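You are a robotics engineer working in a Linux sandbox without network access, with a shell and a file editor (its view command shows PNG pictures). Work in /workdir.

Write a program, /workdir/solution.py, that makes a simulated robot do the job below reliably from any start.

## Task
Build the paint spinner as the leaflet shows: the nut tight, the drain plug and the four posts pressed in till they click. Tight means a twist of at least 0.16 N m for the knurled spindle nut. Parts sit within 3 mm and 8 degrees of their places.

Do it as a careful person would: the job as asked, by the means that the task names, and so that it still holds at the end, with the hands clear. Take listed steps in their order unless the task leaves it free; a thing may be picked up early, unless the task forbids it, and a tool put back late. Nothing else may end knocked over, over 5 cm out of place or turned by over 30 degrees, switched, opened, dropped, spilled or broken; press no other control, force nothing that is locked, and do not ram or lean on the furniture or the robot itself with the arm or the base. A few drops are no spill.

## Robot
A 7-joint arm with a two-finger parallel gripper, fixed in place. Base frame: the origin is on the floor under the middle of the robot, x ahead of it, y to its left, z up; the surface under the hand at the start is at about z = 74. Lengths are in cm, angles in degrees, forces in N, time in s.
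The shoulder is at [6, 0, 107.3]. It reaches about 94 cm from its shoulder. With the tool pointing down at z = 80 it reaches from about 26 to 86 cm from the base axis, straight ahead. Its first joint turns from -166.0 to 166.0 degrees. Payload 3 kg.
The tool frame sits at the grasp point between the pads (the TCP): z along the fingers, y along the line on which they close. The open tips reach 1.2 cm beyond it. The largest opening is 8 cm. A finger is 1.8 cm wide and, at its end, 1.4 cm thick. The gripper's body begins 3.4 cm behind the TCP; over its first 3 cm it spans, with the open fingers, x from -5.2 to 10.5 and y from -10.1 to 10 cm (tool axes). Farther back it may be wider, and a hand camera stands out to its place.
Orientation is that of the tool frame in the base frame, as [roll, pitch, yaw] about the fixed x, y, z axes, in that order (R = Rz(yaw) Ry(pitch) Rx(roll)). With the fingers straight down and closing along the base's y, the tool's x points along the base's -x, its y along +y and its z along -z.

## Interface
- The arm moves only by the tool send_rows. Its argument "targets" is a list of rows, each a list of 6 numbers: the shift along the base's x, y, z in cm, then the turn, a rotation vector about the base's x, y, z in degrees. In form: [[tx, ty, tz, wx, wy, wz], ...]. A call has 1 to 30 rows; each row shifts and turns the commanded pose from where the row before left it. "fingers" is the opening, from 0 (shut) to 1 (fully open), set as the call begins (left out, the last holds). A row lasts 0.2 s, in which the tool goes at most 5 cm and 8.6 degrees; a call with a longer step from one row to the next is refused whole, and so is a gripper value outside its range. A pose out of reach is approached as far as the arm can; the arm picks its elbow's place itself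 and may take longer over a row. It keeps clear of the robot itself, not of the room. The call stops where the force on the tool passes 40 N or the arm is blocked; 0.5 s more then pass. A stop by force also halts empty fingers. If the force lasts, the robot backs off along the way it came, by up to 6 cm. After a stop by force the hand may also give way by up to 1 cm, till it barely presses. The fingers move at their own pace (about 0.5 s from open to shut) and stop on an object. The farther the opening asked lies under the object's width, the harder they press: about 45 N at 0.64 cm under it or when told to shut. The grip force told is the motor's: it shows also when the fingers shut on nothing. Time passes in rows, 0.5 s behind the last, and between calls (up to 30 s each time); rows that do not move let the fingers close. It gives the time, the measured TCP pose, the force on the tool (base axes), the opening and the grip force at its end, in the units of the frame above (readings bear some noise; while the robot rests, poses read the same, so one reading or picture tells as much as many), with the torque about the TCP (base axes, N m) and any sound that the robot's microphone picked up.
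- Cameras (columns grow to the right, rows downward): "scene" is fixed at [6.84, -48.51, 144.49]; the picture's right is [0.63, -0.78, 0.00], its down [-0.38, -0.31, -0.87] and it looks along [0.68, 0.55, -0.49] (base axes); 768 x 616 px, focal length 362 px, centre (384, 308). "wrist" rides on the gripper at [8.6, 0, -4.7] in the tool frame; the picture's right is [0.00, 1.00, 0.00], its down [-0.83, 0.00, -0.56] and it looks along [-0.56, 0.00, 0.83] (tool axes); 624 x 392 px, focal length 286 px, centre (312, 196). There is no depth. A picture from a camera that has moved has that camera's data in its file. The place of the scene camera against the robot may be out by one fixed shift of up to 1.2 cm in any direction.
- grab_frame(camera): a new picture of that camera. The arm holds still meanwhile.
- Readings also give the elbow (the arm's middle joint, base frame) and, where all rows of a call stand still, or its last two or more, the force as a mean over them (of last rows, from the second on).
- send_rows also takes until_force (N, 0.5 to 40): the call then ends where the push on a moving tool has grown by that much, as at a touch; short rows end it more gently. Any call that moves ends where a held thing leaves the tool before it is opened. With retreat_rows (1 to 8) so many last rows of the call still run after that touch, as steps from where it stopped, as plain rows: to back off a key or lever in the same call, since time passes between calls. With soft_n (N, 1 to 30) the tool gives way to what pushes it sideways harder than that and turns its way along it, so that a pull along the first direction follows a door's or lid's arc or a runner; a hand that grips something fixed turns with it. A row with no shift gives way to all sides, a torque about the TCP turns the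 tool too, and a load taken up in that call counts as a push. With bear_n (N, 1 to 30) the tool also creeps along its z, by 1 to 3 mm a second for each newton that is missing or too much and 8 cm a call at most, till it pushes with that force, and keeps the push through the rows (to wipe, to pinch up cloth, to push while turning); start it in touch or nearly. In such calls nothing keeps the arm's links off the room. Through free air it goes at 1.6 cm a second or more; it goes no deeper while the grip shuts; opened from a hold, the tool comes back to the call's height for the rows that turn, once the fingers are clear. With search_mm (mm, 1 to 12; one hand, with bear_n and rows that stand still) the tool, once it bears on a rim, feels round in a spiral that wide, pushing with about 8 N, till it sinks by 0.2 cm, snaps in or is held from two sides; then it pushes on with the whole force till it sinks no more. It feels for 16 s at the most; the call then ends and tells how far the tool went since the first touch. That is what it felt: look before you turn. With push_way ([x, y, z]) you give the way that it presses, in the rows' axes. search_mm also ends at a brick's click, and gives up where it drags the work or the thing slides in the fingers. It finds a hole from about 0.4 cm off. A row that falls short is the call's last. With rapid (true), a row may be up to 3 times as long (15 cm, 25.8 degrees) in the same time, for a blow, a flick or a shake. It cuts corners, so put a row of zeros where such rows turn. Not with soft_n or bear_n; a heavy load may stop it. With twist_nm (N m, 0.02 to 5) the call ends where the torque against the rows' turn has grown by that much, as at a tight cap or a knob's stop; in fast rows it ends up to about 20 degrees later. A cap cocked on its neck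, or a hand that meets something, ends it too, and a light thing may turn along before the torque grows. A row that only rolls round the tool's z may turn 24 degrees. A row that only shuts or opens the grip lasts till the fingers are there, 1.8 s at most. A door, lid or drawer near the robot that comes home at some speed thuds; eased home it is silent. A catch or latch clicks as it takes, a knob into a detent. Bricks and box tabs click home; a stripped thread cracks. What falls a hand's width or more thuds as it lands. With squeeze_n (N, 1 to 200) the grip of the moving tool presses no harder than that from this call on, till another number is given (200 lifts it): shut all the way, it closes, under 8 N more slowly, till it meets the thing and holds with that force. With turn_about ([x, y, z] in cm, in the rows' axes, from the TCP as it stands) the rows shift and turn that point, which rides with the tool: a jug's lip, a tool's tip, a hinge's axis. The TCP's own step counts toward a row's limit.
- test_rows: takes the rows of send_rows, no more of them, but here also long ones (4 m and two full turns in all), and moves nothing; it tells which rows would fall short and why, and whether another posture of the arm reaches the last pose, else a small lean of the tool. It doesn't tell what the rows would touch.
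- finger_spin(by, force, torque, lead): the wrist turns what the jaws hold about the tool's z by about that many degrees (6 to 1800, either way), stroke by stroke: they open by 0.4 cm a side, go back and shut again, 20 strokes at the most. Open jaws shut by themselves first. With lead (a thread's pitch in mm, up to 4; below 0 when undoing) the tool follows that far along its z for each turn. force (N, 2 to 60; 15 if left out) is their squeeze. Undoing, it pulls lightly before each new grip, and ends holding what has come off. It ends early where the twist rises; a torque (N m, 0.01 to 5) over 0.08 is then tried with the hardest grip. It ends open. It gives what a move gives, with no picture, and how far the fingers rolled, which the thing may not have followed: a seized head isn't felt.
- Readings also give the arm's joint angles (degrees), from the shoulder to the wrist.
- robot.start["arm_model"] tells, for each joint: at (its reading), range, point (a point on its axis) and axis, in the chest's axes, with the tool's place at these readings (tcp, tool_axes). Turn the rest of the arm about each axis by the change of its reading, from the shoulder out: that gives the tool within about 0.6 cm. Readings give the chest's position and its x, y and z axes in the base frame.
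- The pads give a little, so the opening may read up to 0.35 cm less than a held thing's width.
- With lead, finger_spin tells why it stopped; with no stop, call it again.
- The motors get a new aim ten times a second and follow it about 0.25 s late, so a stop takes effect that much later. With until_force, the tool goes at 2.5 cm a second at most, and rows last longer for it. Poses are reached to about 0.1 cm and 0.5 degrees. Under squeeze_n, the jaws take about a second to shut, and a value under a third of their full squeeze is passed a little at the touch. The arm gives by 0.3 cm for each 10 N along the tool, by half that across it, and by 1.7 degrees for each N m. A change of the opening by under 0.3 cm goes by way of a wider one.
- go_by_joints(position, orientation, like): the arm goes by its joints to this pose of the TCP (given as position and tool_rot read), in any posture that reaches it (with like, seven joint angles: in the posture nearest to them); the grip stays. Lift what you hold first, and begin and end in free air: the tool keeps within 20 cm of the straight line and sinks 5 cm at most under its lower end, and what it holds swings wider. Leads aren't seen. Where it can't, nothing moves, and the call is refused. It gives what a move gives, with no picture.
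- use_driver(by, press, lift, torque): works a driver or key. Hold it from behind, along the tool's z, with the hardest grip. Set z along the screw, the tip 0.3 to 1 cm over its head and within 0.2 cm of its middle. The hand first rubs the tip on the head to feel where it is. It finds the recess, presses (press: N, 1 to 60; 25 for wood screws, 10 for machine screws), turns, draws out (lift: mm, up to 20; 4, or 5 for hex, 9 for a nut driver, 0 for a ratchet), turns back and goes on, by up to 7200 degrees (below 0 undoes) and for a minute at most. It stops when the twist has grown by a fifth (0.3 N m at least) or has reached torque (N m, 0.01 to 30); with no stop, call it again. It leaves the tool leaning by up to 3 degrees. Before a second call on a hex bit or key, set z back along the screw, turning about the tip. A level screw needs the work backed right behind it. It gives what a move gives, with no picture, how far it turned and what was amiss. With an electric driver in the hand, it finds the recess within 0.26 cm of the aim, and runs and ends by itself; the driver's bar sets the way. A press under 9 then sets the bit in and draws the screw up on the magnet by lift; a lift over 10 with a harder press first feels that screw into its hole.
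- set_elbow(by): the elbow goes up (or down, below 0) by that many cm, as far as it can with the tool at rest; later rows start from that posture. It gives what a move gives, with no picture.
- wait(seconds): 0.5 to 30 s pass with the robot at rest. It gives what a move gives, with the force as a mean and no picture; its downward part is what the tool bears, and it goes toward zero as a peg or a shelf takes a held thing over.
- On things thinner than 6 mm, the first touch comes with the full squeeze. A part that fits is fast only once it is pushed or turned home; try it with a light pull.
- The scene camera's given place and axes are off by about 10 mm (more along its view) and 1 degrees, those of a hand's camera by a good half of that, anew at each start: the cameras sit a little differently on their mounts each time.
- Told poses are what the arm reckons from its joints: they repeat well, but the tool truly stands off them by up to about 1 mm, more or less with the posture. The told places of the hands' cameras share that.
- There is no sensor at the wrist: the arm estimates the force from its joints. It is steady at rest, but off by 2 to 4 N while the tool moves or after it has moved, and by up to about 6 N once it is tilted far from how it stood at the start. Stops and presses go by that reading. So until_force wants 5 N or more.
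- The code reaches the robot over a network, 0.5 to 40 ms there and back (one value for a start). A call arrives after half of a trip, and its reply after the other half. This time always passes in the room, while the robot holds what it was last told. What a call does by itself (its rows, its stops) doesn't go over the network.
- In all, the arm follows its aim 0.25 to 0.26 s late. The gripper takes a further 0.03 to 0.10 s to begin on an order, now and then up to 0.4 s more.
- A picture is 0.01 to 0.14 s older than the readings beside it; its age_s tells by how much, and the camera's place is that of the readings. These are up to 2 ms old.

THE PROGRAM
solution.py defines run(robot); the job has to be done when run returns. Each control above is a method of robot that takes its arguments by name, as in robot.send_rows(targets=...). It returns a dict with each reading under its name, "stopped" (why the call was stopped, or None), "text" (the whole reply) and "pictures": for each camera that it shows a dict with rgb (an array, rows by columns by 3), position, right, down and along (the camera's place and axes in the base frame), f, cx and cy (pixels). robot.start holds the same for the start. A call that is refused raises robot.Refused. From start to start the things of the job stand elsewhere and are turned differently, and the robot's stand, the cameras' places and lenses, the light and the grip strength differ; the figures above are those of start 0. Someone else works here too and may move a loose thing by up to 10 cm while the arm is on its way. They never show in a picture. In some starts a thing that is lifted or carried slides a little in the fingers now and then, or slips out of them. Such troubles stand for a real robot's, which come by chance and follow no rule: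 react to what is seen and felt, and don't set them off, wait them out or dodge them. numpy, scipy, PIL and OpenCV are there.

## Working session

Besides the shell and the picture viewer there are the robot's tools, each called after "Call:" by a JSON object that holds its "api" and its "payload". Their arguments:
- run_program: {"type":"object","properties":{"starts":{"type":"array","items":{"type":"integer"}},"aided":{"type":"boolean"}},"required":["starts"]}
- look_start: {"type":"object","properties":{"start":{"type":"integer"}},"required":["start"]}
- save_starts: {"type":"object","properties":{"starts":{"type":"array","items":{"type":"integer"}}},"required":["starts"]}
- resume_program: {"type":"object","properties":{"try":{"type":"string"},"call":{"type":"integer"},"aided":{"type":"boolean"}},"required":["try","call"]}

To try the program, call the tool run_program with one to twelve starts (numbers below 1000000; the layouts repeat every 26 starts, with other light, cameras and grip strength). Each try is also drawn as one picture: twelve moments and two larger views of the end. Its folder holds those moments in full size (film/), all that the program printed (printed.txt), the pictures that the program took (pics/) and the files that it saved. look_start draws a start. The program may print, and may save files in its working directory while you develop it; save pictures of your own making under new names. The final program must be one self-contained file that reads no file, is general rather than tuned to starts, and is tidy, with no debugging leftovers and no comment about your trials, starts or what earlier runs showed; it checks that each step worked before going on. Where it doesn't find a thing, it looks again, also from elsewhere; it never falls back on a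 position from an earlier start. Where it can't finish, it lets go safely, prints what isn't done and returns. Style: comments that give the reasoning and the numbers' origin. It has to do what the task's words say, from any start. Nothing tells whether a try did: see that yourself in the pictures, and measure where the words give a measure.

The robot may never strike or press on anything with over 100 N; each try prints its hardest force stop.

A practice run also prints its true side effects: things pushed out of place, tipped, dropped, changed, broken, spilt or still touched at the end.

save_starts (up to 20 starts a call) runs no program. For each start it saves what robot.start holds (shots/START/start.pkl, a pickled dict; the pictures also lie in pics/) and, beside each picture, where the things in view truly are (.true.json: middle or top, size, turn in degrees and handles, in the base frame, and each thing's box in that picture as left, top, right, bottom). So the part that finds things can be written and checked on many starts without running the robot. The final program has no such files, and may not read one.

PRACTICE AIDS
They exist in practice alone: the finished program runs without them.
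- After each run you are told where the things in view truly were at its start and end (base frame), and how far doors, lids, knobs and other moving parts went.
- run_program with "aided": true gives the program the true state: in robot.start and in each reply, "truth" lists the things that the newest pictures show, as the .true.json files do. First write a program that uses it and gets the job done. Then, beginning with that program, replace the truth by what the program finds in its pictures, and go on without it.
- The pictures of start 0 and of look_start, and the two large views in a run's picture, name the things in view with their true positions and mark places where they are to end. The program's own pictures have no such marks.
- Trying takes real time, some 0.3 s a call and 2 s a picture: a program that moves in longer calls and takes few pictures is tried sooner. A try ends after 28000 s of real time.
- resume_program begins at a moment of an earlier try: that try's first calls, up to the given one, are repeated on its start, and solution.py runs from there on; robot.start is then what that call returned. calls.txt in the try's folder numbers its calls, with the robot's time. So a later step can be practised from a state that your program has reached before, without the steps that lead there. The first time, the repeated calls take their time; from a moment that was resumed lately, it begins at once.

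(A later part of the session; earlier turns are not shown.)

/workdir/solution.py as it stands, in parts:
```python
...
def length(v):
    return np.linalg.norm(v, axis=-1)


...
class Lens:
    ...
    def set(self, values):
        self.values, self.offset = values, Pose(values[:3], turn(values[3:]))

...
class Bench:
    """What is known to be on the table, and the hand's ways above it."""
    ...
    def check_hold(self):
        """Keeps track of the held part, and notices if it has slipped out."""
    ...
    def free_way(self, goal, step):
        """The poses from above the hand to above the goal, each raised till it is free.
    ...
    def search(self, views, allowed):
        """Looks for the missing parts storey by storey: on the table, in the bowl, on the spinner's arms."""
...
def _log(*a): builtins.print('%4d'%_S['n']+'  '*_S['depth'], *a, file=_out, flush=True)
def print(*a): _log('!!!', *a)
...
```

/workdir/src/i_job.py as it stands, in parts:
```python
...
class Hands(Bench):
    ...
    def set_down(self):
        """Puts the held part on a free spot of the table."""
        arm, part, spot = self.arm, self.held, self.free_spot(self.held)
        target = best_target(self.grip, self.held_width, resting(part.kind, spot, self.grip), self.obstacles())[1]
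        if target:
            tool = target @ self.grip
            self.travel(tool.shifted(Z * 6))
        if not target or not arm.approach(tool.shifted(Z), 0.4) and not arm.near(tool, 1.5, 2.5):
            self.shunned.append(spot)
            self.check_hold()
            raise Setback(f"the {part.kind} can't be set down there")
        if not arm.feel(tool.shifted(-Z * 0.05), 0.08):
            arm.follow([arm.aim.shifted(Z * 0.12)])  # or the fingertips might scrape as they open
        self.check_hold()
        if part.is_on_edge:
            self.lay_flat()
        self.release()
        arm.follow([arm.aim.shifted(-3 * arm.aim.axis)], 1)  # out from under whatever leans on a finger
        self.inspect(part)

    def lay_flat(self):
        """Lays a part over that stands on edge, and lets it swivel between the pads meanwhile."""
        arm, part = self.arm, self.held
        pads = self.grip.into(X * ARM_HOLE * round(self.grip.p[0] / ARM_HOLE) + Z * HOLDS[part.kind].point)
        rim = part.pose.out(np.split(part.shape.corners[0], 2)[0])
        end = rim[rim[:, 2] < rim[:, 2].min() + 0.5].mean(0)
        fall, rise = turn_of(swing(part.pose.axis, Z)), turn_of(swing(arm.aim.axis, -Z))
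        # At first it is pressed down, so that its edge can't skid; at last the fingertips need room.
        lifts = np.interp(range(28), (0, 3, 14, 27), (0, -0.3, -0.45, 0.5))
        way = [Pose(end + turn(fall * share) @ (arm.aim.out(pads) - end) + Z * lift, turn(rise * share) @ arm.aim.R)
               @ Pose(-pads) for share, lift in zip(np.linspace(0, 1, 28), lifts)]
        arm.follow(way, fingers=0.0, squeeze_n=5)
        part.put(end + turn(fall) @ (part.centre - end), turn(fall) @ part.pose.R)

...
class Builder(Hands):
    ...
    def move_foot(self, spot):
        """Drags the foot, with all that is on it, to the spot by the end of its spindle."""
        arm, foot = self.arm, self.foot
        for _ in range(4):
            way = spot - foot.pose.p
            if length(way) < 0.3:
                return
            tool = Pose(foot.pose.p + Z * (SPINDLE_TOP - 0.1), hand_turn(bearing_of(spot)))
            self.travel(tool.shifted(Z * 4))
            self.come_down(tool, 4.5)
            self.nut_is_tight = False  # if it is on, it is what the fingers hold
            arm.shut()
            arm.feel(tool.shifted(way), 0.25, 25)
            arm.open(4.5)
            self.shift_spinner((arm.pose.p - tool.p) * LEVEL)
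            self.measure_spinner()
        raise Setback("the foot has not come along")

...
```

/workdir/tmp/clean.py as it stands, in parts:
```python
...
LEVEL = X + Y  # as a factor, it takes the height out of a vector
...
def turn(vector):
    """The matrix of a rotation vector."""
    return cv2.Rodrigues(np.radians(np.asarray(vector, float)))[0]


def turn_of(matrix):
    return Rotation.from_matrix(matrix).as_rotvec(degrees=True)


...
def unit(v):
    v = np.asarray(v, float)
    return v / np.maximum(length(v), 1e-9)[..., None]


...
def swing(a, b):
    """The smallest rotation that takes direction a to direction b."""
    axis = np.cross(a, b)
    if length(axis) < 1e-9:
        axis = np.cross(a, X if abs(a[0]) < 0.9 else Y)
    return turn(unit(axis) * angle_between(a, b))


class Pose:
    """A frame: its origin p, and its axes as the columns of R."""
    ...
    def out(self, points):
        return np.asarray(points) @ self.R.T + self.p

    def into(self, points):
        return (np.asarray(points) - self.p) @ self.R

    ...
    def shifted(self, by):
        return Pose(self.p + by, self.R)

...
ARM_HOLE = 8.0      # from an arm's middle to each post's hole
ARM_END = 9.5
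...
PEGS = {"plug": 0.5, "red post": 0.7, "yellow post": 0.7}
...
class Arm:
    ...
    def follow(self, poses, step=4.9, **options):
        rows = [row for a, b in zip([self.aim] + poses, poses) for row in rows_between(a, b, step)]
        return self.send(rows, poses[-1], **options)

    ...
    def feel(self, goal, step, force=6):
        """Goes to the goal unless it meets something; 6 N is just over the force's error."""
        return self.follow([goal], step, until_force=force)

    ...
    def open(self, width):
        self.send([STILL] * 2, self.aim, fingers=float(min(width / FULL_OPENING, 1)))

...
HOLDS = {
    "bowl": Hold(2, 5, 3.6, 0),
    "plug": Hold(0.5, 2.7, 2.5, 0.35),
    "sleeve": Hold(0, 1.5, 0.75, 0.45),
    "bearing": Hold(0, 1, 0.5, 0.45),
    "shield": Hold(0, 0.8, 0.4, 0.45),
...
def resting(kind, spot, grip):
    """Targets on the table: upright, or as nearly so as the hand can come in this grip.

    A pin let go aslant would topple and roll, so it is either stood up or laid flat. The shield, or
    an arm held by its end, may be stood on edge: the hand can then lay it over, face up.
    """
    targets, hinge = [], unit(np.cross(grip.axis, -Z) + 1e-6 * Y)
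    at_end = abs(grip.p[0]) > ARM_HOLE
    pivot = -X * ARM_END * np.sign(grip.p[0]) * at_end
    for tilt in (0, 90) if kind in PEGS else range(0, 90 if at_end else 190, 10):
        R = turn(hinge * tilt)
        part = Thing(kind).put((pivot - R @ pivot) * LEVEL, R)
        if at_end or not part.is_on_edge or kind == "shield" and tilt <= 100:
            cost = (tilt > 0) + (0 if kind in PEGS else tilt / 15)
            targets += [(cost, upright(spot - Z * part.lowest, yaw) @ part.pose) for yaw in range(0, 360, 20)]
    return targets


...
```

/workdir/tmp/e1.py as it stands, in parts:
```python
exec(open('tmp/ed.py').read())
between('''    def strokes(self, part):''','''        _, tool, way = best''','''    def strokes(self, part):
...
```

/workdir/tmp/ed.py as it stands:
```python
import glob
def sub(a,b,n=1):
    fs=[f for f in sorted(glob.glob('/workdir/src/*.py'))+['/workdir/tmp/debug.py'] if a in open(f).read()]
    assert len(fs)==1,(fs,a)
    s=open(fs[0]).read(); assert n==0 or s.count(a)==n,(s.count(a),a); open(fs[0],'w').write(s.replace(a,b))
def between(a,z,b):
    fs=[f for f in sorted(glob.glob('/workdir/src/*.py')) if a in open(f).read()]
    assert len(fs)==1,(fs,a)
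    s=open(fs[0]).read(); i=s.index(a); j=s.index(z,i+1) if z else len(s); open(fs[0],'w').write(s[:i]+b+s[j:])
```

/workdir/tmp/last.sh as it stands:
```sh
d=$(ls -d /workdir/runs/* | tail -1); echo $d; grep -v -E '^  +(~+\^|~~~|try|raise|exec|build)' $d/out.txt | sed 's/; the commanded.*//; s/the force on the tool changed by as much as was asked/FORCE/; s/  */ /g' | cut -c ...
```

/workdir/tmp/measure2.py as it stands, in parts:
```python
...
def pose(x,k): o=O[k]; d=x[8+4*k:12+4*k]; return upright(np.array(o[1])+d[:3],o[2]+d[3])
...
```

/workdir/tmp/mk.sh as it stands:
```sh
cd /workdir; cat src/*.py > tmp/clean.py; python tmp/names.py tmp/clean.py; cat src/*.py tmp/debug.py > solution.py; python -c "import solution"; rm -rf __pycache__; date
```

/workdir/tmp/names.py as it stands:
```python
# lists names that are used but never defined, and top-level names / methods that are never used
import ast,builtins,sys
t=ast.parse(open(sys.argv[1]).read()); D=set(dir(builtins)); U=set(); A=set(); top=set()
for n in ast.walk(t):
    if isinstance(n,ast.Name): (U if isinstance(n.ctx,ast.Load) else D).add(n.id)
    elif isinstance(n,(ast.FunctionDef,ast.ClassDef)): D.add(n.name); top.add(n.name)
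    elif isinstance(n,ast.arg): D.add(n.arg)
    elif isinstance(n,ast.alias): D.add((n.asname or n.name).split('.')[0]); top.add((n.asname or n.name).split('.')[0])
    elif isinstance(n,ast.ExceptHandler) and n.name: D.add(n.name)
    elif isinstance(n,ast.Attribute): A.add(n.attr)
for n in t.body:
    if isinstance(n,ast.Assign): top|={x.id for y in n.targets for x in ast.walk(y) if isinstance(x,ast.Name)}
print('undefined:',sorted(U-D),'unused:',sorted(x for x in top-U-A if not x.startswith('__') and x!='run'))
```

```bash
cd /workdir && sh tmp/last.sh | grep -v support | head -70
```

```text
/workdir/runs/035_start50
 0 pick nut cost 0.0 lean 0/0 play 1.8 at [82.73 -2.26 75.35]
 21 ~ send_rows [63.83, 35.99, 91.05] F [1.3, 0.8, 0.1] w 8.0 thud 
 21 LOSE drop nut true [82.7, -2.2, 74.7] err [-18.88 38.18 15.68] tilt 0/0
 21 !!! DROPPED nut [63.83 35.96 91. ]
 28 mount nut 1
 28 seek nut
 44 inspected nut true [63.8, 36.0, 77.1] err [ 0.09 -0.07 0.04] tilt 0/0
 44 fish_out nut
 44 shift washer
 44 pick washer cost 1.1 lean 5/5 play 1.8 at [68.96 32.98 88.66]
 59 set_down
 76 inspected washer true [45.0, 41.4, 74.1] err [ 0.05 -0.02 0. ] tilt 0/0
 76 shift yellow arm
 76 pick yellow arm cost 1.1 lean 0/0 play 1.8 at [65.56 32.87 87.75]
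 87 set_down
 105 inspected yellow arm true [48.6, 59.5, 74.4] err [ 0.08 -0.11 0.07] tilt 1/0 yaw -1
 105 shift red arm
 105 pick red arm cost 1.1 lean 0/0 play 1.8 at [69.1 36.36 86.95]
 115 set_down
 136 inspected red arm true [51.0, -11.4, 74.4] err [ 0.06 -0.03 0.03] tilt 1/0 yaw 0
 148 inspected nut true [63.8, 36.0, 77.1] err [ 0.02 -0.06 0.04] tilt 0/0
 148 shift nut
 148 pick nut cost 1.9 lean 5/5 play 1.8 at [63.78 35.94 77.86]
 163 set_down
 182 inspected nut true [59.4, -4.2, 74.7] err [-0.01 -0.05 0. ] tilt 0/0
 182 mount red arm 0
 182 pick red arm cost 0.4 lean 1/0 play 1.8 at [ 51.05 -11.44 75.42]
 185 LOSE confirm red arm true [56.7, -14.7, 74.4] err [-5.64 3.27 0.03] tilt 1/0 yaw 0
 185 !!! Setback: the red arm has moved.
 194 mount red arm 1
 194 seek red arm
 209 inspected red arm true [56.7, -14.7, 74.4] err [ 0.07 -0.04 0. ] tilt 1/0 yaw 0
 209 pick red arm cost 0.4 lean 1/0 play 1.8 at [ 56.76 -14.75 75.41]
 227 grip: held red arm true [69.0, 32.9, 89.9] err [0.05 0.06 0.03] tilt 0/1 yaw 0
 235 sits red arm true [69.0, 32.9, 86.0] err [0.01 0. 0. ] tilt 0/0 yaw -0 | foot [69.02 32.96]
 235 mount yellow arm 0
 235 pick yellow arm cost 0.3 lean 1/0 play 1.8 at [48.67 59.4 75.4 ]
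 252 grip: held yellow arm true [69.1, 33.0, 89.8] err [-0.06 -0.01 0.16] tilt 0/1 yaw -0
 260 sits yellow arm true [69.0, 33.0, 86.8] err [ 0.05 -0.12 0. ] tilt 0/0 yaw -0 | foot [69.02 32.96]
 260 mount washer 0
 260 pick washer cost 0.0 lean 0/0 play 1.8 at [45.05 41.38 75.39]
 268 ~ send_rows [45.09, 41.35, 75.26] F [1.8, -0.2, 0.7] w 4.64 stopped in row 10: FORCE
 280 grip: held washer true [69.3, 33.1, 89.5] err [-0.27 -0.14 0.17] tilt 0/0
 281 ~ send_rows [68.93, 32.89, 89.99] F [-0.4, 0.5, 1.1] w 2.61 stopped in row 8: FORCE
 283 ~ send_rows [68.98, 33.03, 90.02] F [2.3, 0.9, 0.6] w 2.61 stopped in row 5: FORCE
 285 ~ send_rows [69.08, 32.91, 90.04] F [1.0, 0.0, 1.1] w 2.61 stopped in row 5: FORCE
 288 ~ send_rows [69.08, 33.05, 90.01] F [1.0, 0.4, 1.9] w 2.61 stopped in row 4: FORCE
 297 sits washer true [69.0, 33.0, 87.3] err [ 0.02 -0.04 0. ] tilt 0/0 | foot [69.02 32.96]
 297 mount nut 0
 297 pick nut cost 0.0 lean 0/0 play 1.8 at [59.39 -4.25 75.35]
 315 grip: held nut true [69.0, 33.0, 90.2] err [ 0.01 -0.03 0.03] tilt 0/0
 316 ~ send_rows [69.0, 32.98, 89.72] F [1.8, 1.4, -1.1] w 2.73 stopped in row 7: FORCE
 324 sits nut true [69.0, 33.0, 89.0] err [ 0.02 -0.04 0. ] tilt 0/0 | foot [69.02 32.96]
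 326 !!! Not done: red post not in place, red post not in place, yellow post not in place, yellow post not in place, nut not tight.
 326 END clock 1089.9 cpu 25 pictures 55
```

```bash
cd /workdir && python tmp/res.py 032_start48 336 'go(1)'
```

```text
undefined: [] unused: []
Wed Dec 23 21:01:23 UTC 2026
```

Call:
{"api": "resume_program", "payload": {"try": "032_start48", "call": 336, "aided": true}}

```text
start 48: the program ran to its end; ended at 846 s after 181 calls; force stops 0; side effects: none; picture: runs/036_start48/film.png
truly, at the start (base frame, cm): splash bowl middle [73.0, 48.5, 76.5], turned 110.0 degrees; spacer sleeve middle [83.6, -8.5, 74.7], turned 147.0 degrees; ball bearing middle [53.5, -30.7, 74.5], turned -34.0 degrees; paint shield middle [86.5, -32.9, 74.6], turned -176.0 degrees; spinner hub middle [56.0, -1.1, 75.6], turned 136.0 degrees; wide washer middle [78.6, -31.3, 74.1], turned -58.0 degrees; red spinner arm middle [58.4, -13.9, 75.3], turned -4.0 degrees; yellow spinner arm middle [64.8, -22.6, 75.7], turned -6.0 degrees; drain plug middle [72.4, -41.0, 75.3], turned -151.0 degrees; red canvas post middle [49.6, 2.4, 76.0], turned -22.0 degrees; red canvas post middle [75.9, -6.1, 76.0], turned -75.0 degrees; yellow canvas post middle [81.2, -14.1, 75.6], turned -153.0 degrees; yellow canvas post middle [78.8, -26.8, 75.6], turned 116.0 degrees; knurled spindle nut middle [66.1, -42.9, 74.7], turned 173.0 degrees; cast spinner foot middle [69.0, 8.0, 81.4], turned -90.0 degrees
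truly, at the end (base frame, cm): splash bowl middle [68.9, 8.0, 78.5], turned -88.0 degrees; spacer sleeve middle [69.0, 8.0, 80.9], turned 151.0 degrees; paint shield middle [69.0, 8.0, 83.3], turned 28.0 degrees; spinner hub middle [56.0, -1.1, 75.6], turned 136.0 degrees; wide washer middle [78.6, -31.3, 74.1], turned -58.0 degrees; red spinner arm middle [58.4, -13.9, 75.3], turned -4.0 degrees; yellow spinner arm middle [64.8, -22.6, 75.7], turned -6.0 degrees; drain plug middle [59.5, 7.7, 77.3], turned 175.0 degrees; red canvas post middle [49.6, 2.4, 76.0], turned -22.0 degrees; red canvas post middle [75.9, -6.1, 76.0], turned -75.0 degrees; yellow canvas post middle [81.2, -14.1, 75.6], turned -153.0 degrees; yellow canvas post middle [78.8, -26.8, 75.6], turned 116.0 degrees; knurled spindle nut middle [66.1, -42.9, 74.7], turned 173.0 degrees; cast spinner foot middle [69.0, 8.0, 81.4], turned -90.0 degrees
```

```bash
cd /workdir && sh tmp/last.sh | grep -v support | head -40; python tmp/res.py 023_start39 250 'p=P("shield"); p.pose=Pose([58,50,80]); self.lose(p); go(2)'
```

```text
/workdir/runs/036_start48
 9 mount shield 1
 18 inspected shield true [52.5, -35.9, 74.6] err [-0.04 0.09 0.14] tilt 176/180
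 18 shift shield
 18 pick shield cost 15.9 lean 50/126 play 1.8 at [ 52.7 -35.58 75.62]
 27 set_down
 34 lay_flat
 46 inspected shield true [46.4, -43.9, 76.6] err [-0.12 0.1 -0.08] tilt 90/90
 46 pick shield cost 2.5 lean 50/40 play 1.8 at [ 46.37 -43.81 76.81]
 67 grip: held shield true [69.8, 8.6, 90.4] err [-0.94 -0.51 -0.23] tilt 0/3
 68 ~ send_rows [68.6, 7.9, 89.37] F [-2.0, 1.6, 3.2] w 5.17 stopped in row 7: FORCE
 70 ~ send_rows [68.55, 7.9, 89.39] F [-2.6, 0.7, 0.7] w 5.17 stopped in row 4: FORCE
 72 ~ send_rows [68.58, 7.68, 89.4] F [-3.0, 0.7, 0.9] w 5.17 stopped in row 4: FORCE
 74 ~ send_rows [68.71, 7.98, 89.39] F [-2.7, 0.1, 1.3] w 5.17 stopped in row 4: FORCE
 76 ~ send_rows [68.37, 7.76, 89.38] F [-2.6, 0.1, 2.2] w 5.17 stopped in row 4: FORCE
 78 ~ send_rows [68.82, 7.77, 89.39] F [-2.6, -0.2, 2.0] w 5.17 stopped in row 4: FORCE
 80 ~ send_rows [68.55, 8.05, 89.41] F [-2.9, 0.7, 2.9] w 5.17 stopped in row 4: FORCE
 82 ~ send_rows [68.48, 7.6, 89.39] F [-2.4, 1.5, 3.3] w 5.17 stopped in row 3: FORCE
 84 ~ send_rows [68.85, 7.96, 89.37] F [-3.1, -0.1, 3.4] w 5.17 stopped in row 5: FORCE
 86 ~ send_rows [68.37, 7.98, 89.38] F [-2.7, 0.8, 2.9] w 5.17 stopped in row 4: FORCE
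 88 ~ send_rows [68.66, 7.55, 89.39] F [-3.3, 1.1, 2.8] w 5.17 stopped in row 4: FORCE
 90 ~ send_rows [68.75, 8.18, 89.36] F [-2.2, 0.5, 2.5] w 5.17 stopped in row 5: FORCE
 92 ~ send_rows [68.35, 7.7, 89.42] F [-2.0, -0.4, 1.4] w 5.17 stopped in row 4: FORCE
 94 ~ send_rows [68.88, 7.78, 89.37] F [-1.8, -0.2, 1.2] w 5.17 stopped in row 4: FORCE
 96 ~ send_rows [68.39, 8.16, 89.4] F [-2.0, -0.5, 2.0] w 5.17 stopped in row 4: FORCE
 98 ~ send_rows [68.51, 7.47, 89.41] F [-1.7, -0.7, 1.5] w 5.17 stopped in row 4: FORCE
 100 ~ send_rows [68.92, 8.07, 89.38] F [-1.6, 0.2, 2.0] w 5.17 stopped in row 4: FORCE
 102 ~ send_rows [68.18, 7.83, 89.41] F [-2.3, 0.7, 0.8] w 5.17 stopped in row 4: FORCE
 104 ~ send_rows [68.87, 7.55, 89.39] F [-1.2, 0.7, 1.1] w 5.17 stopped in row 4: FORCE
 106 ~ send_rows [68.51, 8.31, 89.4] F [-1.6, 0.4, 0.9] w 5.17 stopped in row 5: FORCE
 108 ~ send_rows [68.37, 7.51, 89.41] F [-2.3, 0.3, 1.6] w 5.17 stopped in row 4: FORCE
 110 ~ send_rows [69.06, 7.95, 89.37] F [-2.2, -1.4, 1.5] w 5.17 stopped in row 5: FORCE
 113 ~ send_rows [68.24, 8.17, 89.38] F [-2.0, 0.1, 1.8] w 5.17 stopped in row 4: FORCE
 115 ~ send_rows [68.62, 7.37, 89.41] F [-1.5, 0.0, 1.2] w 5.17 stopped in row 4: FORCE
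 117 ~ send_rows [68.86, 8.22, 89.37] F [-1.5, -0.4, 1.7] w 5.17 stopped in row 5: FORCE
 119 ~ send_rows [68.19, 7.72, 89.4] F [-1.0, 0.8, 3.2] w 5.17 stopped in row 4: FORCE
 121 ~ send_rows [68.97, 7.68, 89.38] F [-0.5, 0.5, 2.7] w 5.17 stopped in row 5: FORCE
 122 !!! Setback: the shield does not go down.
 122 set_down
 139 inspected shield true [64.2, 34.9, 74.6] err [-0.21 -0.01 0.05] tilt 0/0
undefined: [] unused: []
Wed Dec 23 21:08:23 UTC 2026
```

Call:
{"api": "resume_program", "payload": {"try": "023_start39", "call": 253, "aided": true}}

```text
start 39: the program ran to its end; ended at 1918 s after 868 calls; force stops 0; side effects: none; picture: runs/037_start39/film.png
truly, at the start (base frame, cm): splash bowl middle [17.6, 77.4, 76.5], turned 109.0 degrees; spacer sleeve middle [67.5, 48.0, 74.7], turned 57.0 degrees; ball bearing middle [60.9, 20.9, 74.5], turned -22.0 degrees; paint shield middle [78.6, 18.1, 74.6], turned 167.0 degrees; spinner hub middle [31.5, 38.5, 75.6], turned -92.0 degrees; wide washer middle [78.0, 32.6, 74.1], turned -63.0 degrees; red spinner arm middle [60.9, 48.3, 75.8], turned 49.0 degrees; yellow spinner arm middle [72.2, 44.3, 74.4], turned 38.0 degrees; drain plug middle [71.0, 51.8, 75.3], turned 44.0 degrees; red canvas post middle [64.9, 26.5, 76.0], turned 162.0 degrees; red canvas post middle [52.5, 53.4, 76.0], turned 55.0 degrees; yellow canvas post middle [55.5, 27.1, 75.6], turned 38.0 degrees; yellow canvas post middle [72.1, 36.0, 75.6], turned -177.0 degrees; knurled spindle nut middle [54.1, 32.5, 74.7], turned -79.0 degrees
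truly, at the end (base frame, cm): splash bowl middle [42.6, 61.9, 78.5], turned -44.0 degrees; spacer sleeve middle [42.6, 62.0, 80.9], turned 81.0 degrees; paint shield middle [42.6, 62.0, 83.3], turned 159.0 degrees; spinner hub middle [42.6, 61.9, 85.6], turned -47.0 degrees; wide washer middle [78.0, 32.6, 74.1], turned -63.0 degrees; red spinner arm middle [60.9, 48.3, 75.8], turned 49.0 degrees; yellow spinner arm middle [72.2, 44.3, 74.4], turned 38.0 degrees; drain plug middle [36.1, 55.2, 77.3], turned -115.0 degrees; red canvas post middle [64.9, 26.5, 76.0], turned 162.0 degrees; red canvas post middle [18.6, 52.1, 76.0], turned 35.0 degrees; yellow canvas post middle [55.5, 27.1, 75.6], turned 38.0 degrees; yellow canvas post middle [72.1, 36.0, 75.6], turned -177.0 degrees; knurled spindle nut middle [54.1, 32.5, 74.7], turned -79.0 degrees; cast spinner foot middle [42.6, 62.0, 81.4], turned -44.0 degrees
```

```bash
cd /workdir && sh tmp/last.sh | grep -v support | head -60
```

```text
/workdir/runs/037_start39
 0 LOSE <module> shield [58. 50. 80.65] tilt 0
 8 mount shield 1
 8 seek shield
 25 inspected shield true [57.5, 59.2, 74.6] err [-0.02 0.02 0.13] tilt 180/180
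 25 bring_out shield
 90 !!! Setback: the foot has not come along.
 96 mount shield 2
 105 inspected shield true [57.5, 59.2, 74.6] err [-0.02 0.04 0.11] tilt 179/180
 105 shift shield
 105 pick shield cost 18.7 lean 45/135 play 1.8 at [57.6 58.95 75.73]
 115 set_down
 123 lay_flat
 134 inspected shield true [56.3, 13.7, 74.6] err [0.13 0.08 0.12] tilt 180/180
 134 shift shield
 134 pick shield cost 16.2 lean 50/130 play 1.8 at [56.73 13.95 75.68]
 145 set_down
 152 lay_flat
 163 inspected shield true [61.5, 5.4, 76.6] err [0.15 0.02 0.06] tilt 90/90
 163 pick shield cost 2.4 lean 50/40 play 1.8 at [61.7 5.5 76.95]
 179 ~ send_rows [62.72, 12.75, 83.58] F [-0.4, 1.2, -0.6] w 0.9 stopped in row 7: the held thing left the tool
 179 LOSE check_hold shield true [61.5, 5.4, 76.6] err [1.23 7.3 6.68] tilt 80/90
 179 !!! Setback: the shield slipped out of the fingers.
 189 mount shield 3
 189 seek shield
 206 inspected shield true [66.8, 14.5, 74.6] err [0.13 0.07 0.11] tilt 180/180
 206 shift shield
 206 pick shield cost 16.2 lean 50/130 play 1.8 at [67.07 14.88 75.69]
 218 set_down
 226 lay_flat
 237 inspected shield true [61.3, 3.5, 74.6] err [0.1 0.08 0.08] tilt 179/180
 237 shift shield
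 237 pick shield cost 16.2 lean 50/129 play 1.8 at [61.74 3.59 75.62]
 249 set_down
 255 lay_flat
 266 inspected shield true [70.8, 18.6, 74.6] err [0.14 0.1 0.08] tilt 179/180
 266 shift shield
 266 pick shield cost 16.3 lean 50/129 play 1.8 at [71.12 18.4 75.7 ]
 275 set_down
 285 lay_flat
 296 inspected shield true [44.1, 28.7, 74.6] err [0.07 0.12 0.05] tilt 0/0
 296 pick shield cost 0.0 lean 0/0 play 1.8 at [44.17 28.82 75.35]
 312 grip: held shield true [41.6, 64.5, 90.1] err [-0.01 0.03 0.12] tilt 0/0
 322 sits shield true [41.6, 64.5, 83.3] err [0. 0.05 0.05] tilt 0/0 | foot [41.6 64.55]
 388 !!! Setback: the foot has not come along.
 453 !!! Setback: the foot has not come along.
 518 !!! Setback: the foot has not come along.
 583 !!! Setback: the foot has not come along.
 649 !!! Setback: the foot has not come along.
 713 !!! Setback: the foot has not come along.
 778 !!! Setback: the foot has not come along.
 843 !!! Setback: the foot has not come along.
 843 mount hub 0
 843 pick hub cost 0.0 lean 0/0 play 1.8 at [31.5 38.59 75.5 ]
 858 grip: held hub true [42.5, 61.8, 91.1] err [ 0.02 0.16 -0.04] tilt 0/0 yaw 1
 866 sits hub true [42.6, 61.9, 85.6] err [-0.1 0.09 -0.03] tilt 0/0 yaw 0 | foot [42.5 61.99]
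 868 !!! Not done: red arm not in place, yellow arm not in place, washer not in place, nut not in place, red post not in place, red post not in place, yellow post not in 
 868 END clock 1917.9 cpu 133 pictures 161
```

```bash
cd /workdir && grep -E "^(2[6-9]|3[0-6]|32[3-9]|33[0-2]) " runs/037_start39/io.txt | cut -c1-215; echo; grep -E "^(11[2-4]|12[1-6]|14[1-3]|15[0-5]) " runs/037_start39/io.txt | cut -c1-250
```

```text
26 send_r {'targets': ([0.0, 0.0, 0.89, 0.0, 0.0, 0.0], 1)} -> 469.7 [57.54, 59.16, 86.54] [179.9, -9.9, -71.1] F [-1.1, 0.3, -0.3] T [-0.08, -0.11, -0.07] w 7.97 0.0 j [47, 69, 11, 38, -19, 80, -53]  
27 send_r {'targets': ([-14.44, 2.41, 6.22, 11.01, -0.56, -47.05], 8), 'fingers': 1.0} -> 471.8 [43.18, 61.56, 92.87] [-179.9, 0.0, -118.6] F [0.5, 0.3, 0.6] T [-0.02, 0.13, -0.06] w 7.97 0.0 j [50, 39, 11, 83, -8, 
28 send_r {'targets': ([0.0, 0.0, 0.0, 0.0, 0.0, 0.0], 2), 'fingers': 0.5625} -> 473.6 [43.14, 61.59, 92.83] [-179.9, 0.0, -118.6] F [0.7, 0.3, 0.2] T [-0.15, 0.15, -0.14] w 4.5 0.0 j [50, 39, 11, 83, -8, 58, 2]  
29 send_r {'targets': ([0.0, 0.0, -3.4, 0.0, 0.0, 0.0], 7), 'until_force': 6} -> 475.5 [43.11, 61.6, 89.38] [-179.9, 0.0, -118.6] F [-1.0, 1.5, 1.4] T [-0.15, -0.06, 0.05] w 4.5 0.1 j [51, 42, 11, 84, -9, 55, 2]  
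30 send_r {'targets': ([0.0, 0.0, -0.6, 0.0, 0.0, 0.0], 5), 'until_force': 6} -> 477.0 [43.11, 61.61, 88.83] [-179.9, 0.0, -118.6] F [0.3, 0.2, 0.7] T [0.0, 0.05, -0.05] w 4.5 0.0 j [51, 42, 11, 84, -9, 54, 2]  
31 send_r {'targets': ([0.0, 0.0, 0.0, 0.0, 0.0, 0.0], 6), 'fingers': 0.0, 'squeeze_n': 6} -> 481.3 [43.12, 61.61, 88.83] [-179.9, 0.0, -118.6] F [-0.3, 1.0, 0.4] T [0.02, 0.17, -0.05] w 0.74 27.9 j [51, 42, 11, 84,
32 send_r {'targets': ([0.0, 0.0, 0.0, 0.0, 0.0, 0.0], 6), 'fingers': 0.0, 'squeeze_n': 27} -> 483.0 [43.12, 61.61, 88.83] [-179.9, 0.0, -118.6] F [-0.4, 0.9, 0.2] T [0.05, 0.13, -0.06] w 0.74 28.1 j [51, 42, 11, 84
33 send_r {'targets': ([-2.0, 3.46, 0.0, 0.0, 0.0, 0.0], 17), 'until_force': 25} -> 486.9 [41.74, 64.62, 88.94] [-179.7, 0.0, -118.8] F [5.4, -9.8, 5.3] T [-0.02, 0.01, 0.03] w 0.71 27.2 j [53, 46, 11, 77, -10, 58, 
34 send_r {'targets': ([0.0, 0.0, 0.0, 0.0, 0.0, 0.0], 2), 'fingers': 0.5625} -> 488.4 [41.75, 64.6, 88.94] [-179.8, -0.1, -118.7] F [-0.5, -0.1, 0.8] T [0.0, -0.09, -0.01] w 4.53 0.1 j [53, 46, 11, 77, -9, 58, 4]  
35 send_r {'targets': ([0.0, 0.0, 3.11, 0.0, 0.0, 0.0], 2)} -> 489.6 [41.12, 64.94, 91.86] [-179.8, -0.1, -118.7] F [-0.4, -0.3, 1.4] T [0.03, 0.0, -0.01] w 4.53 0.1 j [54, 44, 11, 76, -9, 60, 5]  
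36 send_r {'targets': ([1.33, -1.64, 8.02, -11.27, -0.74, 59.1], 10), 'fingers': 1.0} -> 492.1 [42.49, 63.37, 99.91] [-179.8, -10.1, -58.9] F [-0.2, 0.3, 0.9] T [-0.03, 0.02, -0.1] w 8.0 0.0 j [51, 43, 18, 67, -21, 
323 send_r {'targets': ([-0.13, 0.46, -2.15, 10.75, -1.17, -46.97], 8), 'fingers': 1.0} -> 1030.4 [41.55, 64.59, 93.1] [179.9, -0.1, -121.0] F [0.3, 0.1, 1.6] T [-0.12, 0.16, -0.07] w 8.0 0.0 j [61, 42, 0, 77, 0, 61
324 send_r {'targets': ([-0.0, 0.0, -0.31, 0.0, 0.0, 0.0], 1)} -> 1031.2 [41.59, 64.57, 92.8] [179.9, -0.1, -121.1] F [-0.9, 2.0, 0.4] T [-0.31, 0.0, -0.02] w 8.0 0.1 j [61, 42, 0, 77, 0, 61, 2]  
325 send_r {'targets': ([0.0, 0.0, 0.0, 0.0, 0.0, 0.0], 2), 'fingers': 0.5625} -> 1032.9 [41.58, 64.57, 92.8] [179.9, -0.1, -121.1] F [-0.6, 1.5, 0.3] T [-0.25, 0.0, -0.04] w 4.56 0.1 j [61, 42, 0, 77, 0, 61, 2]  
326 send_r {'targets': ([0.0, 0.0, -3.4, 0.0, 0.0, 0.0], 7), 'until_force': 6} -> 1034.8 [41.62, 64.55, 89.37] [179.9, -0.1, -121.1] F [0.9, 0.8, 1.7] T [-0.16, 0.08, 0.07] w 4.56 0.1 j [61, 45, 0, 78, 0, 58, 2]  
327 send_r {'targets': ([0.0, 0.0, -0.6, 0.0, 0.0, 0.0], 5), 'until_force': 6} -> 1036.3 [41.61, 64.57, 88.72] [179.9, -0.1, -121.1] F [-0.1, 1.3, 1.3] T [-0.24, 0.01, -0.01] w 4.56 0.1 j [61, 46, 0, 78, 0, 57, 2]  
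328 send_r {'targets': ([0.0, 0.0, 0.0, 0.0, 0.0, 0.0], 6), 'fingers': 0.0, 'squeeze_n': 6} -> 1040.6 [41.57, 64.6, 88.74] [180.0, -0.1, -121.0] F [-1.0, 1.2, 1.2] T [-0.22, -0.12, 0.0] w 0.74 20.9 j [61, 46, 0, 78,
329 send_r {'targets': ([0.0, 0.0, 0.0, 0.0, 0.0, 0.0], 6), 'fingers': 0.0, 'squeeze_n': 27} -> 1042.3 [41.57, 64.6, 88.74] [-180.0, -0.1, -120.9] F [-0.6, 0.7, 1.0] T [-0.14, -0.09, -0.01] w 0.74 33.3 j [61, 46, 0,
330 send_r {'targets': ([1.53, -2.96, 0.0, 0.0, 0.0, 0.0], 14), 'until_force': 25} -> 1045.6 [42.7, 61.97, 88.89] [179.9, 0.2, -120.9] F [-5.2, 7.6, 2.5] T [-0.23, 0.04, 0.07] w 0.74 23.6 j [59, 42, 0, 84, 0, 54, 0]
331 send_r {'targets': ([0.0, 0.0, 0.0, 0.0, 0.0, 0.0], 2), 'fingers': 0.5625} -> 1047.2 [42.69, 61.98, 88.88] [179.9, 0.2, -120.8] F [0.0, 1.2, 0.9] T [-0.22, 0.05, 0.0] w 4.53 0.0 j [59, 42, 0, 84, 0, 54, 0]  
332 send_r {'targets': ([0.0, 0.0, 3.11, 0.0, 0.0, 0.0], 2)} -> 1048.1 [43.09, 61.64, 91.92] [179.9, 0.2, -120.8] F [0.3, 0.5, 0.1] T [-0.12, 0.14, -0.08] w 4.53 0.1 j [59, 39, 0, 84, 0, 57, 0]  

112 send_r {'targets': ([0.0, 0.0, -0.6, 0.0, 0.0, 0.0], 5), 'until_force': 6} -> 614.7 [57.56, 58.96, 75.79] [179.2, -44.8, 115.0] F [-0.7, 0.7, 0.5] T [-0.05, -0.1, 0.04] w 7.19 0.2 j [38, 66, 7, 66, 53, 47, 68]  
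113 send_r {'targets': ([0.0, 0.0, 0.0, 0.0, 0.0, 0.0], 6), 'fingers': 0.0, 'squeeze_n': 6} -> 617.8 [57.6, 59.0, 75.77] [179.3, -44.6, 114.8] F [-1.9, -0.3, 2.5] T [-0.13, -0.18, -0.05] w 5.21 8.1 j [38, 66, 7, 66, 53, 47, 68]  
114 send_r {'targets': ([0.0, 0.0, 0.0, 0.0, 0.0, 0.0], 6), 'fingers': 0.0, 'squeeze_n': 27} -> 619.5 [57.61, 58.98, 75.78] [179.2, -44.9, 115.0] F [-1.8, 0.3, 1.3] T [-0.1, -0.19, -0.04] w 5.15 25.6 j [38, 66, 7, 66, 53, 47, 68]  
121 send_r {'targets': ([0.0, -0.0, -0.32, -0.0, 0.0, -0.0], 1)} -> 632.1 [56.83, 16.46, 83.19] [179.6, 35.0, -100.4] F [-1.3, 1.5, 1.4] T [-0.18, -0.1, -0.16] w 5.15 25.7 j [10, 22, 4, 131, 71, 33, -129]  
122 send_r {'targets': ([0.0, 0.0, -5.0, 0.0, 0.0, 0.0], 13), 'until_force': 6} -> 635.2 [56.81, 16.45, 78.25] [179.7, 35.1, -100.4] F [-2.8, 0.8, 1.4] T [-0.12, -0.36, -0.22] w 5.15 25.4 j [9, 29, 5, 128, 76, 30, -137]  
123 send_r {'targets': ([0.0, 0.0, -1.05, 0.0, 0.0, 0.0], 14), 'until_force': 6} -> 638.5 [56.79, 16.47, 77.32] [179.6, 35.0, -100.4] F [-1.3, 0.6, -0.3] T [0.06, -0.22, -0.08] w 5.15 25.6 j [9, 30, 5, 127, 77, 30, -138]  
124 send_r {'targets': ([-0.49, -2.73, -0.96, -34.47, 6.08, -0.0], 28), 'fingers': 0.0, 'squeeze_n': 5} -> 644.7 [56.43, 13.78, 76.44] [180.0, -0.2, -99.9] F [1.2, 2.5, 4.3] T [-0.33, 0.13, 0.13] w 5.21 5.9 j [42, 33, -23, 129, 32, 24, -88]  
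125 send_r {'targets': ([0.0, 0.0, 0.0, 0.0, 0.0, 0.0], 2), 'fingers': 0.7562500000000001} -> 645.8 [56.38, 13.72, 76.35] [179.9, -0.2, -99.9] F [-0.1, 1.2, 1.3] T [-0.21, 0.06, 0.02] w 6.01 0.0 j [42, 33, -23, 129, 32, 24, -88]  
126 send_r {'targets': ([0.0, 0.0, 3.0, 0.0, 0.0, 0.0], 4)} -> 647.1 [56.41, 13.73, 79.29] [179.9, -0.2, -99.9] F [-0.5, 1.4, -0.2] T [-0.2, -0.04, -0.09] w 6.01 0.1 j [45, 29, -26, 130, 29, 26, -85]  
141 send_r {'targets': ([0.0, 0.0, -0.6, 0.0, 0.0, 0.0], 5), 'until_force': 6} -> 677.4 [56.86, 13.91, 75.78] [-179.7, -50.0, -150.0] F [0.7, -0.4, -3.2] T [-0.25, 0.44, 0.04] w 7.19 0.2 j [19, 55, 0, 83, -9, 92, -8]  
142 send_r {'targets': ([-0.08, 0.02, -0.06, 0.0, 0.0, 0.0], 1)} -> 678.1 [56.75, 13.96, 75.68] [-179.7, -50.0, -150.0] F [1.2, -1.1, -3.7] T [-0.17, 0.52, 0.02] w 7.19 0.0 j [19, 55, 0, 83, -8, 91, -8]  
143 send_r {'targets': ([0.0, 0.0, 0.0, 0.0, 0.0, 0.0], 6), 'fingers': 0.0, 'squeeze_n': 6} -> 681.2 [56.75, 13.96, 75.68] [-179.8, -50.0, -150.0] F [0.8, -1.4, -3.6] T [-0.14, 0.52, 0.0] w 5.33 7.9 j [19, 55, 0, 83, -8, 91, -8]  
150 send_r {'targets': ([0.0, 0.0, -0.3, -0.0, -0.0, -0.0], 1)} -> 692.6 [62.57, 7.03, 83.22] [-179.8, 29.7, -120.0] F [-2.0, 2.4, 2.0] T [-0.29, -0.25, -0.15] w 5.3 22.0 j [5, 24, 2, 127, 67, 25, -115]  
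151 send_r {'targets': ([0.0, 0.0, -5.0, 0.0, 0.0, 0.0], 13), 'until_force': 6} -> 695.8 [62.53, 6.99, 78.28] [-179.8, 29.7, -120.0] F [-1.1, 0.3, 2.5] T [-0.12, -0.16, -0.12] w 5.3 21.9 j [2, 32, 4, 123, 74, 22, -123]  
152 send_r {'targets': ([0.0, 0.0, -1.05, 0.0, 0.0, 0.0], 14), 'until_force': 6} -> 699.1 [62.59, 7.1, 77.32] [-179.8, 29.7, -120.0] F [-1.7, 1.5, 0.9] T [-0.13, -0.31, -0.14] w 5.3 22.1 j [2, 33, 5, 122, 75, 22, -124]  
153 send_r {'targets': ([-1.39, -2.4, -1.12, -25.69, 14.83, 0.0], 28), 'fingers': 0.0, 'squeeze_n': 5} -> 705.2 [61.15, 4.66, 76.19] [-179.9, 0.0, -120.1] F [-0.4, 1.3, 1.6] T [-0.1, -0.09, -0.1] w 5.21 2.3 j [31, 37, -23, 123, 32, 26, -77]  
154 send_r {'targets': ([0.0, 0.0, 0.0, 0.0, 0.0, 0.0], 2), 'fingers': 0.775} -> 706.3 [61.16, 4.63, 76.19] [-179.9, 0.0, -120.1] F [0.1, 1.1, 0.9] T [-0.05, -0.03, -0.14] w 6.2 0.0 j [31, 37, -23, 123, 32, 26, -77]  
155 send_r {'targets': ([0.0, 0.0, 3.0, 0.0, 0.0, 0.0], 4)} -> 707.6 [61.17, 4.67, 79.14] [-179.8, 0.0, -120.0] F [-1.4, 0.3, -0.2] T [-0.05, -0.16, -0.12] w 6.2 0.1 j [33, 33, -26, 124, 29, 29, -75]  
```

```bash
cd /workdir && cat > tmp/e9.py <<'EOF'
exec(open('tmp/ed.py').read())
sub('''            arm.feel(tool.shifted(way), 0.25, 25)
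''','''            # It slides at about 10 N, under which the arm lags by 0.6 cm.
            arm.follow([tool.shifted(way + 0.6 * unit(way)), tool.shifted(way)], 0.25, until_force=25)
''')
between('''    def lay_flat(self):''','''        arm.follow(way, fingers=0.0''','''    def lay_flat(self):
        """Lowers an arm that stands on its far end, and lets it swivel between the pads meanwhile."""
        arm, part = self.arm, self.held
        side = X * np.sign(self.grip.p[0])
        pads, end = self.grip.into(side * ARM_HOLE + Z * HOLDS[part.kind].point), part.pose.out(-side * ARM_END)
        fall, rise = turn_of(swing(part.pose.axis, Z)), turn_of(swing(arm.aim.axis, -Z))
        way = [Pose(end + turn(fall * share) @ (arm.aim.out(pads) - end) + Z * 0.5 * share,
                    turn(rise * share) @ arm.aim.R) @ Pose(-pads) for share in np.linspace(0, 1, 28)]
''')
sub('''        if part.is_on_edge:
            self.lay_flat()
''','''        if part.is_on_edge and "arm" in part.kind:
            self.lay_flat()
        elif part.is_on_edge:
            # Rubbed along the table in a loose grip, its rim comes to stand flat.
            rub = [arm.aim.shifted(-Z * 0.6 - part.pose.axis * LEVEL * way) for way in (0, 1.5)]
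            arm.follow([arm.aim, *rub, rub[1].shifted(Z * 0.15)], 0.15, fingers=0.0, squeeze_n=5)
''')
sub('''    A pin let go aslant would topple and roll, so it is either stood up or laid flat. The shield, or
    an arm held by its end, may be stood on edge: the hand can then lay it over, face up.
''','''    A pin let go aslant would topple and roll, so it is either stood up or laid flat. The shield, or
    an arm held by its end, may be stood on edge, halfway to being turned over.
''')
sub('''    for tilt in (0, 90) if kind in PEGS else range(0, 90 if at_end else 190, 10):''','''    for tilt in (0, 90) if kind in PEGS else range(0, 90, 10) if at_end else (*range(0, 190, 10), 95):''')
sub('kind == "shield" and tilt <= 100','kind == "shield" and 90 <= tilt <= 100')
EOF
python tmp/e9.py; python tmp/res.py 023_start39 250 'p=P("shield"); p.pose=Pose([58,50,80]); self.lose(p); go(2)'
```

```text
undefined: [] unused: []
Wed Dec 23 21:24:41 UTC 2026
```

Call:
{"api": "resume_program", "payload": {"try": "023_start39", "call": 253, "aided": true}}

```text
start 39: the program ran to its end; ended at 724 s after 186 calls; force stops 0; side effects: none; picture: runs/038_start39/film.png
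truly, at the start (base frame, cm): splash bowl middle [17.6, 77.4, 76.5], turned 109.0 degrees; spacer sleeve middle [67.5, 48.0, 74.7], turned 57.0 degrees; ball bearing middle [60.9, 20.9, 74.5], turned -22.0 degrees; paint shield middle [78.6, 18.1, 74.6], turned 167.0 degrees; spinner hub middle [31.5, 38.5, 75.6], turned -92.0 degrees; wide washer middle [78.0, 32.6, 74.1], turned -63.0 degrees; red spinner arm middle [60.9, 48.3, 75.8], turned 49.0 degrees; yellow spinner arm middle [72.2, 44.3, 74.4], turned 38.0 degrees; drain plug middle [71.0, 51.8, 75.3], turned 44.0 degrees; red canvas post middle [64.9, 26.5, 76.0], turned 162.0 degrees; red canvas post middle [52.5, 53.4, 76.0], turned 55.0 degrees; yellow canvas post middle [55.5, 27.1, 75.6], turned 38.0 degrees; yellow canvas post middle [72.1, 36.0, 75.6], turned -177.0 degrees; knurled spindle nut middle [54.1, 32.5, 74.7], turned -79.0 degrees
truly, at the end (base frame, cm): splash bowl middle [43.2, 61.3, 78.5], turned -46.0 degrees; spacer sleeve middle [43.1, 61.3, 80.9], turned 79.0 degrees; paint shield middle [43.1, 61.4, 83.3], turned -68.0 degrees; spinner hub middle [43.1, 61.4, 85.6], turned -47.0 degrees; wide washer middle [78.0, 32.6, 74.1], turned -63.0 degrees; red spinner arm middle [60.9, 48.3, 75.8], turned 49.0 degrees; yellow spinner arm middle [72.2, 44.3, 74.4], turned 38.0 degrees; drain plug middle [36.4, 54.7, 77.3], turned -117.0 degrees; red canvas post middle [64.9, 26.5, 76.0], turned 162.0 degrees; red canvas post middle [18.6, 52.1, 76.0], turned 35.0 degrees; yellow canvas post middle [55.5, 27.1, 75.6], turned 38.0 degrees; yellow canvas post middle [72.1, 36.0, 75.6], turned -177.0 degrees; knurled spindle nut middle [54.1, 32.5, 74.7], turned -79.0 degrees; cast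 spinner foot middle [43.1, 61.4, 81.4], turned -46.0 degrees
```

```bash
cd /workdir && sh tmp/last.sh | grep -v -E "support|FORCE" | head -60
```

```text
/workdir/runs/038_start39
 0 LOSE <module> shield [58. 50. 80.65] tilt 0
 8 mount shield 1
 8 seek shield
 25 inspected shield true [57.5, 59.2, 74.6] err [0. 0.02 0.12] tilt 180/180
 25 bring_out shield
 42 foot now foot true [41.4, 64.9, 81.4] err [0. 0.18 0.05] tilt 0/0
 42 shift shield
 42 pick shield cost 19.0 lean 45/135 play 1.8 at [57.63 58.92 75.7 ]
 52 set_down
 70 LOSE look shield true [56.7, 16.3, 76.6] err [0.3 1.19 0.25] tilt 100/90
 70 !!! Setback: the shield is no longer where it was.
 79 mount shield 2
 79 seek shield
 95 inspected shield true [56.7, 16.3, 76.6] err [0.07 0.04 0.06] tilt 90/90
 95 pick shield cost 2.4 lean 50/40 play 1.8 at [56.79 16.44 76.95]
 115 grip: held shield true [41.5, 65.0, 90.1] err [-0.09 0.02 -0.01] tilt 0/1
 145 sits shield true [41.4, 64.9, 83.3] err [0. 0.18 0.05] tilt 0/0 | foot [41.4 65.08]
 161 foot now foot true [43.1, 61.4, 81.4] err [0. 0.09 0.05] tilt 0/0
 161 mount hub 0
 161 pick hub cost 0.0 lean 0/0 play 1.8 at [31.5 38.59 75.5 ]
 176 grip: held hub true [43.1, 61.5, 91.1] err [-0.03 0.02 -0.05] tilt 0/0 yaw 1
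 184 sits hub true [43.1, 61.4, 85.6] err [ 0. 0.09 -0.03] tilt 0/0 yaw 1 | foot [43.1 61.49]
 186 !!! Not done: red arm not in place, yellow arm not in place, washer not in place, nut not in place, red post not in place, red post not in place, yellow post not in 
 186 END clock 724.1 cpu 34 pictures 36
```

```bash
cd /workdir && cp -r src tmp/src_038
cat > tmp/drops.py <<'EOF'

# ======== forced drops (dev only)
_travel=Bench.travel; _D=dict(rng=None,done=set())
def _travel2(self,goal):
    if _D['rng'] is None: _D['rng']=np.random.default_rng(int(abs(self.arm.robot.start['pictures']['wrist']['f'])*1000))
    rng=_D['rng']
    if self.held and sys._getframe(1).f_code.co_name=='put_in' and id(self.held) not in _D['done']:
        _D['done'].add(id(self.held))
        if rng.random()<0.45:
            way=self.free_way(goal,1.8)
            if 'post' in self.held.kind: way=[p for p in itertools.takewhile(lambda p:length((p.p-self.foot.pose.p)*LEVEL)>13.5,way)] or way[:1]
            way=way[:rng.integers(len(way))+1]
            self.arm.follow(way[:-3] or way[:1],2.4)
            self.arm.follow(way[-3:],2.4,fingers=float(min(1,(self.held_width+1.5)/8))); self.arm.open(0)
            _log('!!! DROP',self.held.kind,'from foot %.0f height %.0f'%(length((self.arm.pose.p-self.foot.pose.p)*LEVEL),self.arm.pose.p[2]-74)); self.check_hold()
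    return _travel(self,goal)
Bench.travel=_travel2
EOF
sh tmp/mk.sh; cat tmp/drops.py >> solution.py
cat > tmp/an2.py <<'EOF'
import sys,re,glob
for d in sorted(glob.glob('/workdir/runs/'+sys.argv[1]),key=lambda d:(d.split('_')[0],int(d.split('start')[1]))):
    print('==',d.split('/')[-1]); out=[]; last=None
    for l in open(d+'/out.txt'):
        l=re.sub(' +',' ',l.strip())
        if re.search(r'!!!|END|REFUSED|File |Error|fish_out|bring_out|nudge|lay_flat|limit at',l) and not re.search('SITS NOT',l) or 'inspected' in l and last:
            if 'slipped' in l and out and 'DROP' in out[-1]: continue
            last='DROP' in l or 'slipped' in l or last and 'inspected' not in l
            l=re.sub(r'!!! |Setback: |the |err \[[^]]*\] |true |~ send_rows .*force on','',l); out.append(l[:75])
    print(' | '.join(out))
EOF
```

```text
undefined: [] unused: []
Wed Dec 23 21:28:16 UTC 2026
```

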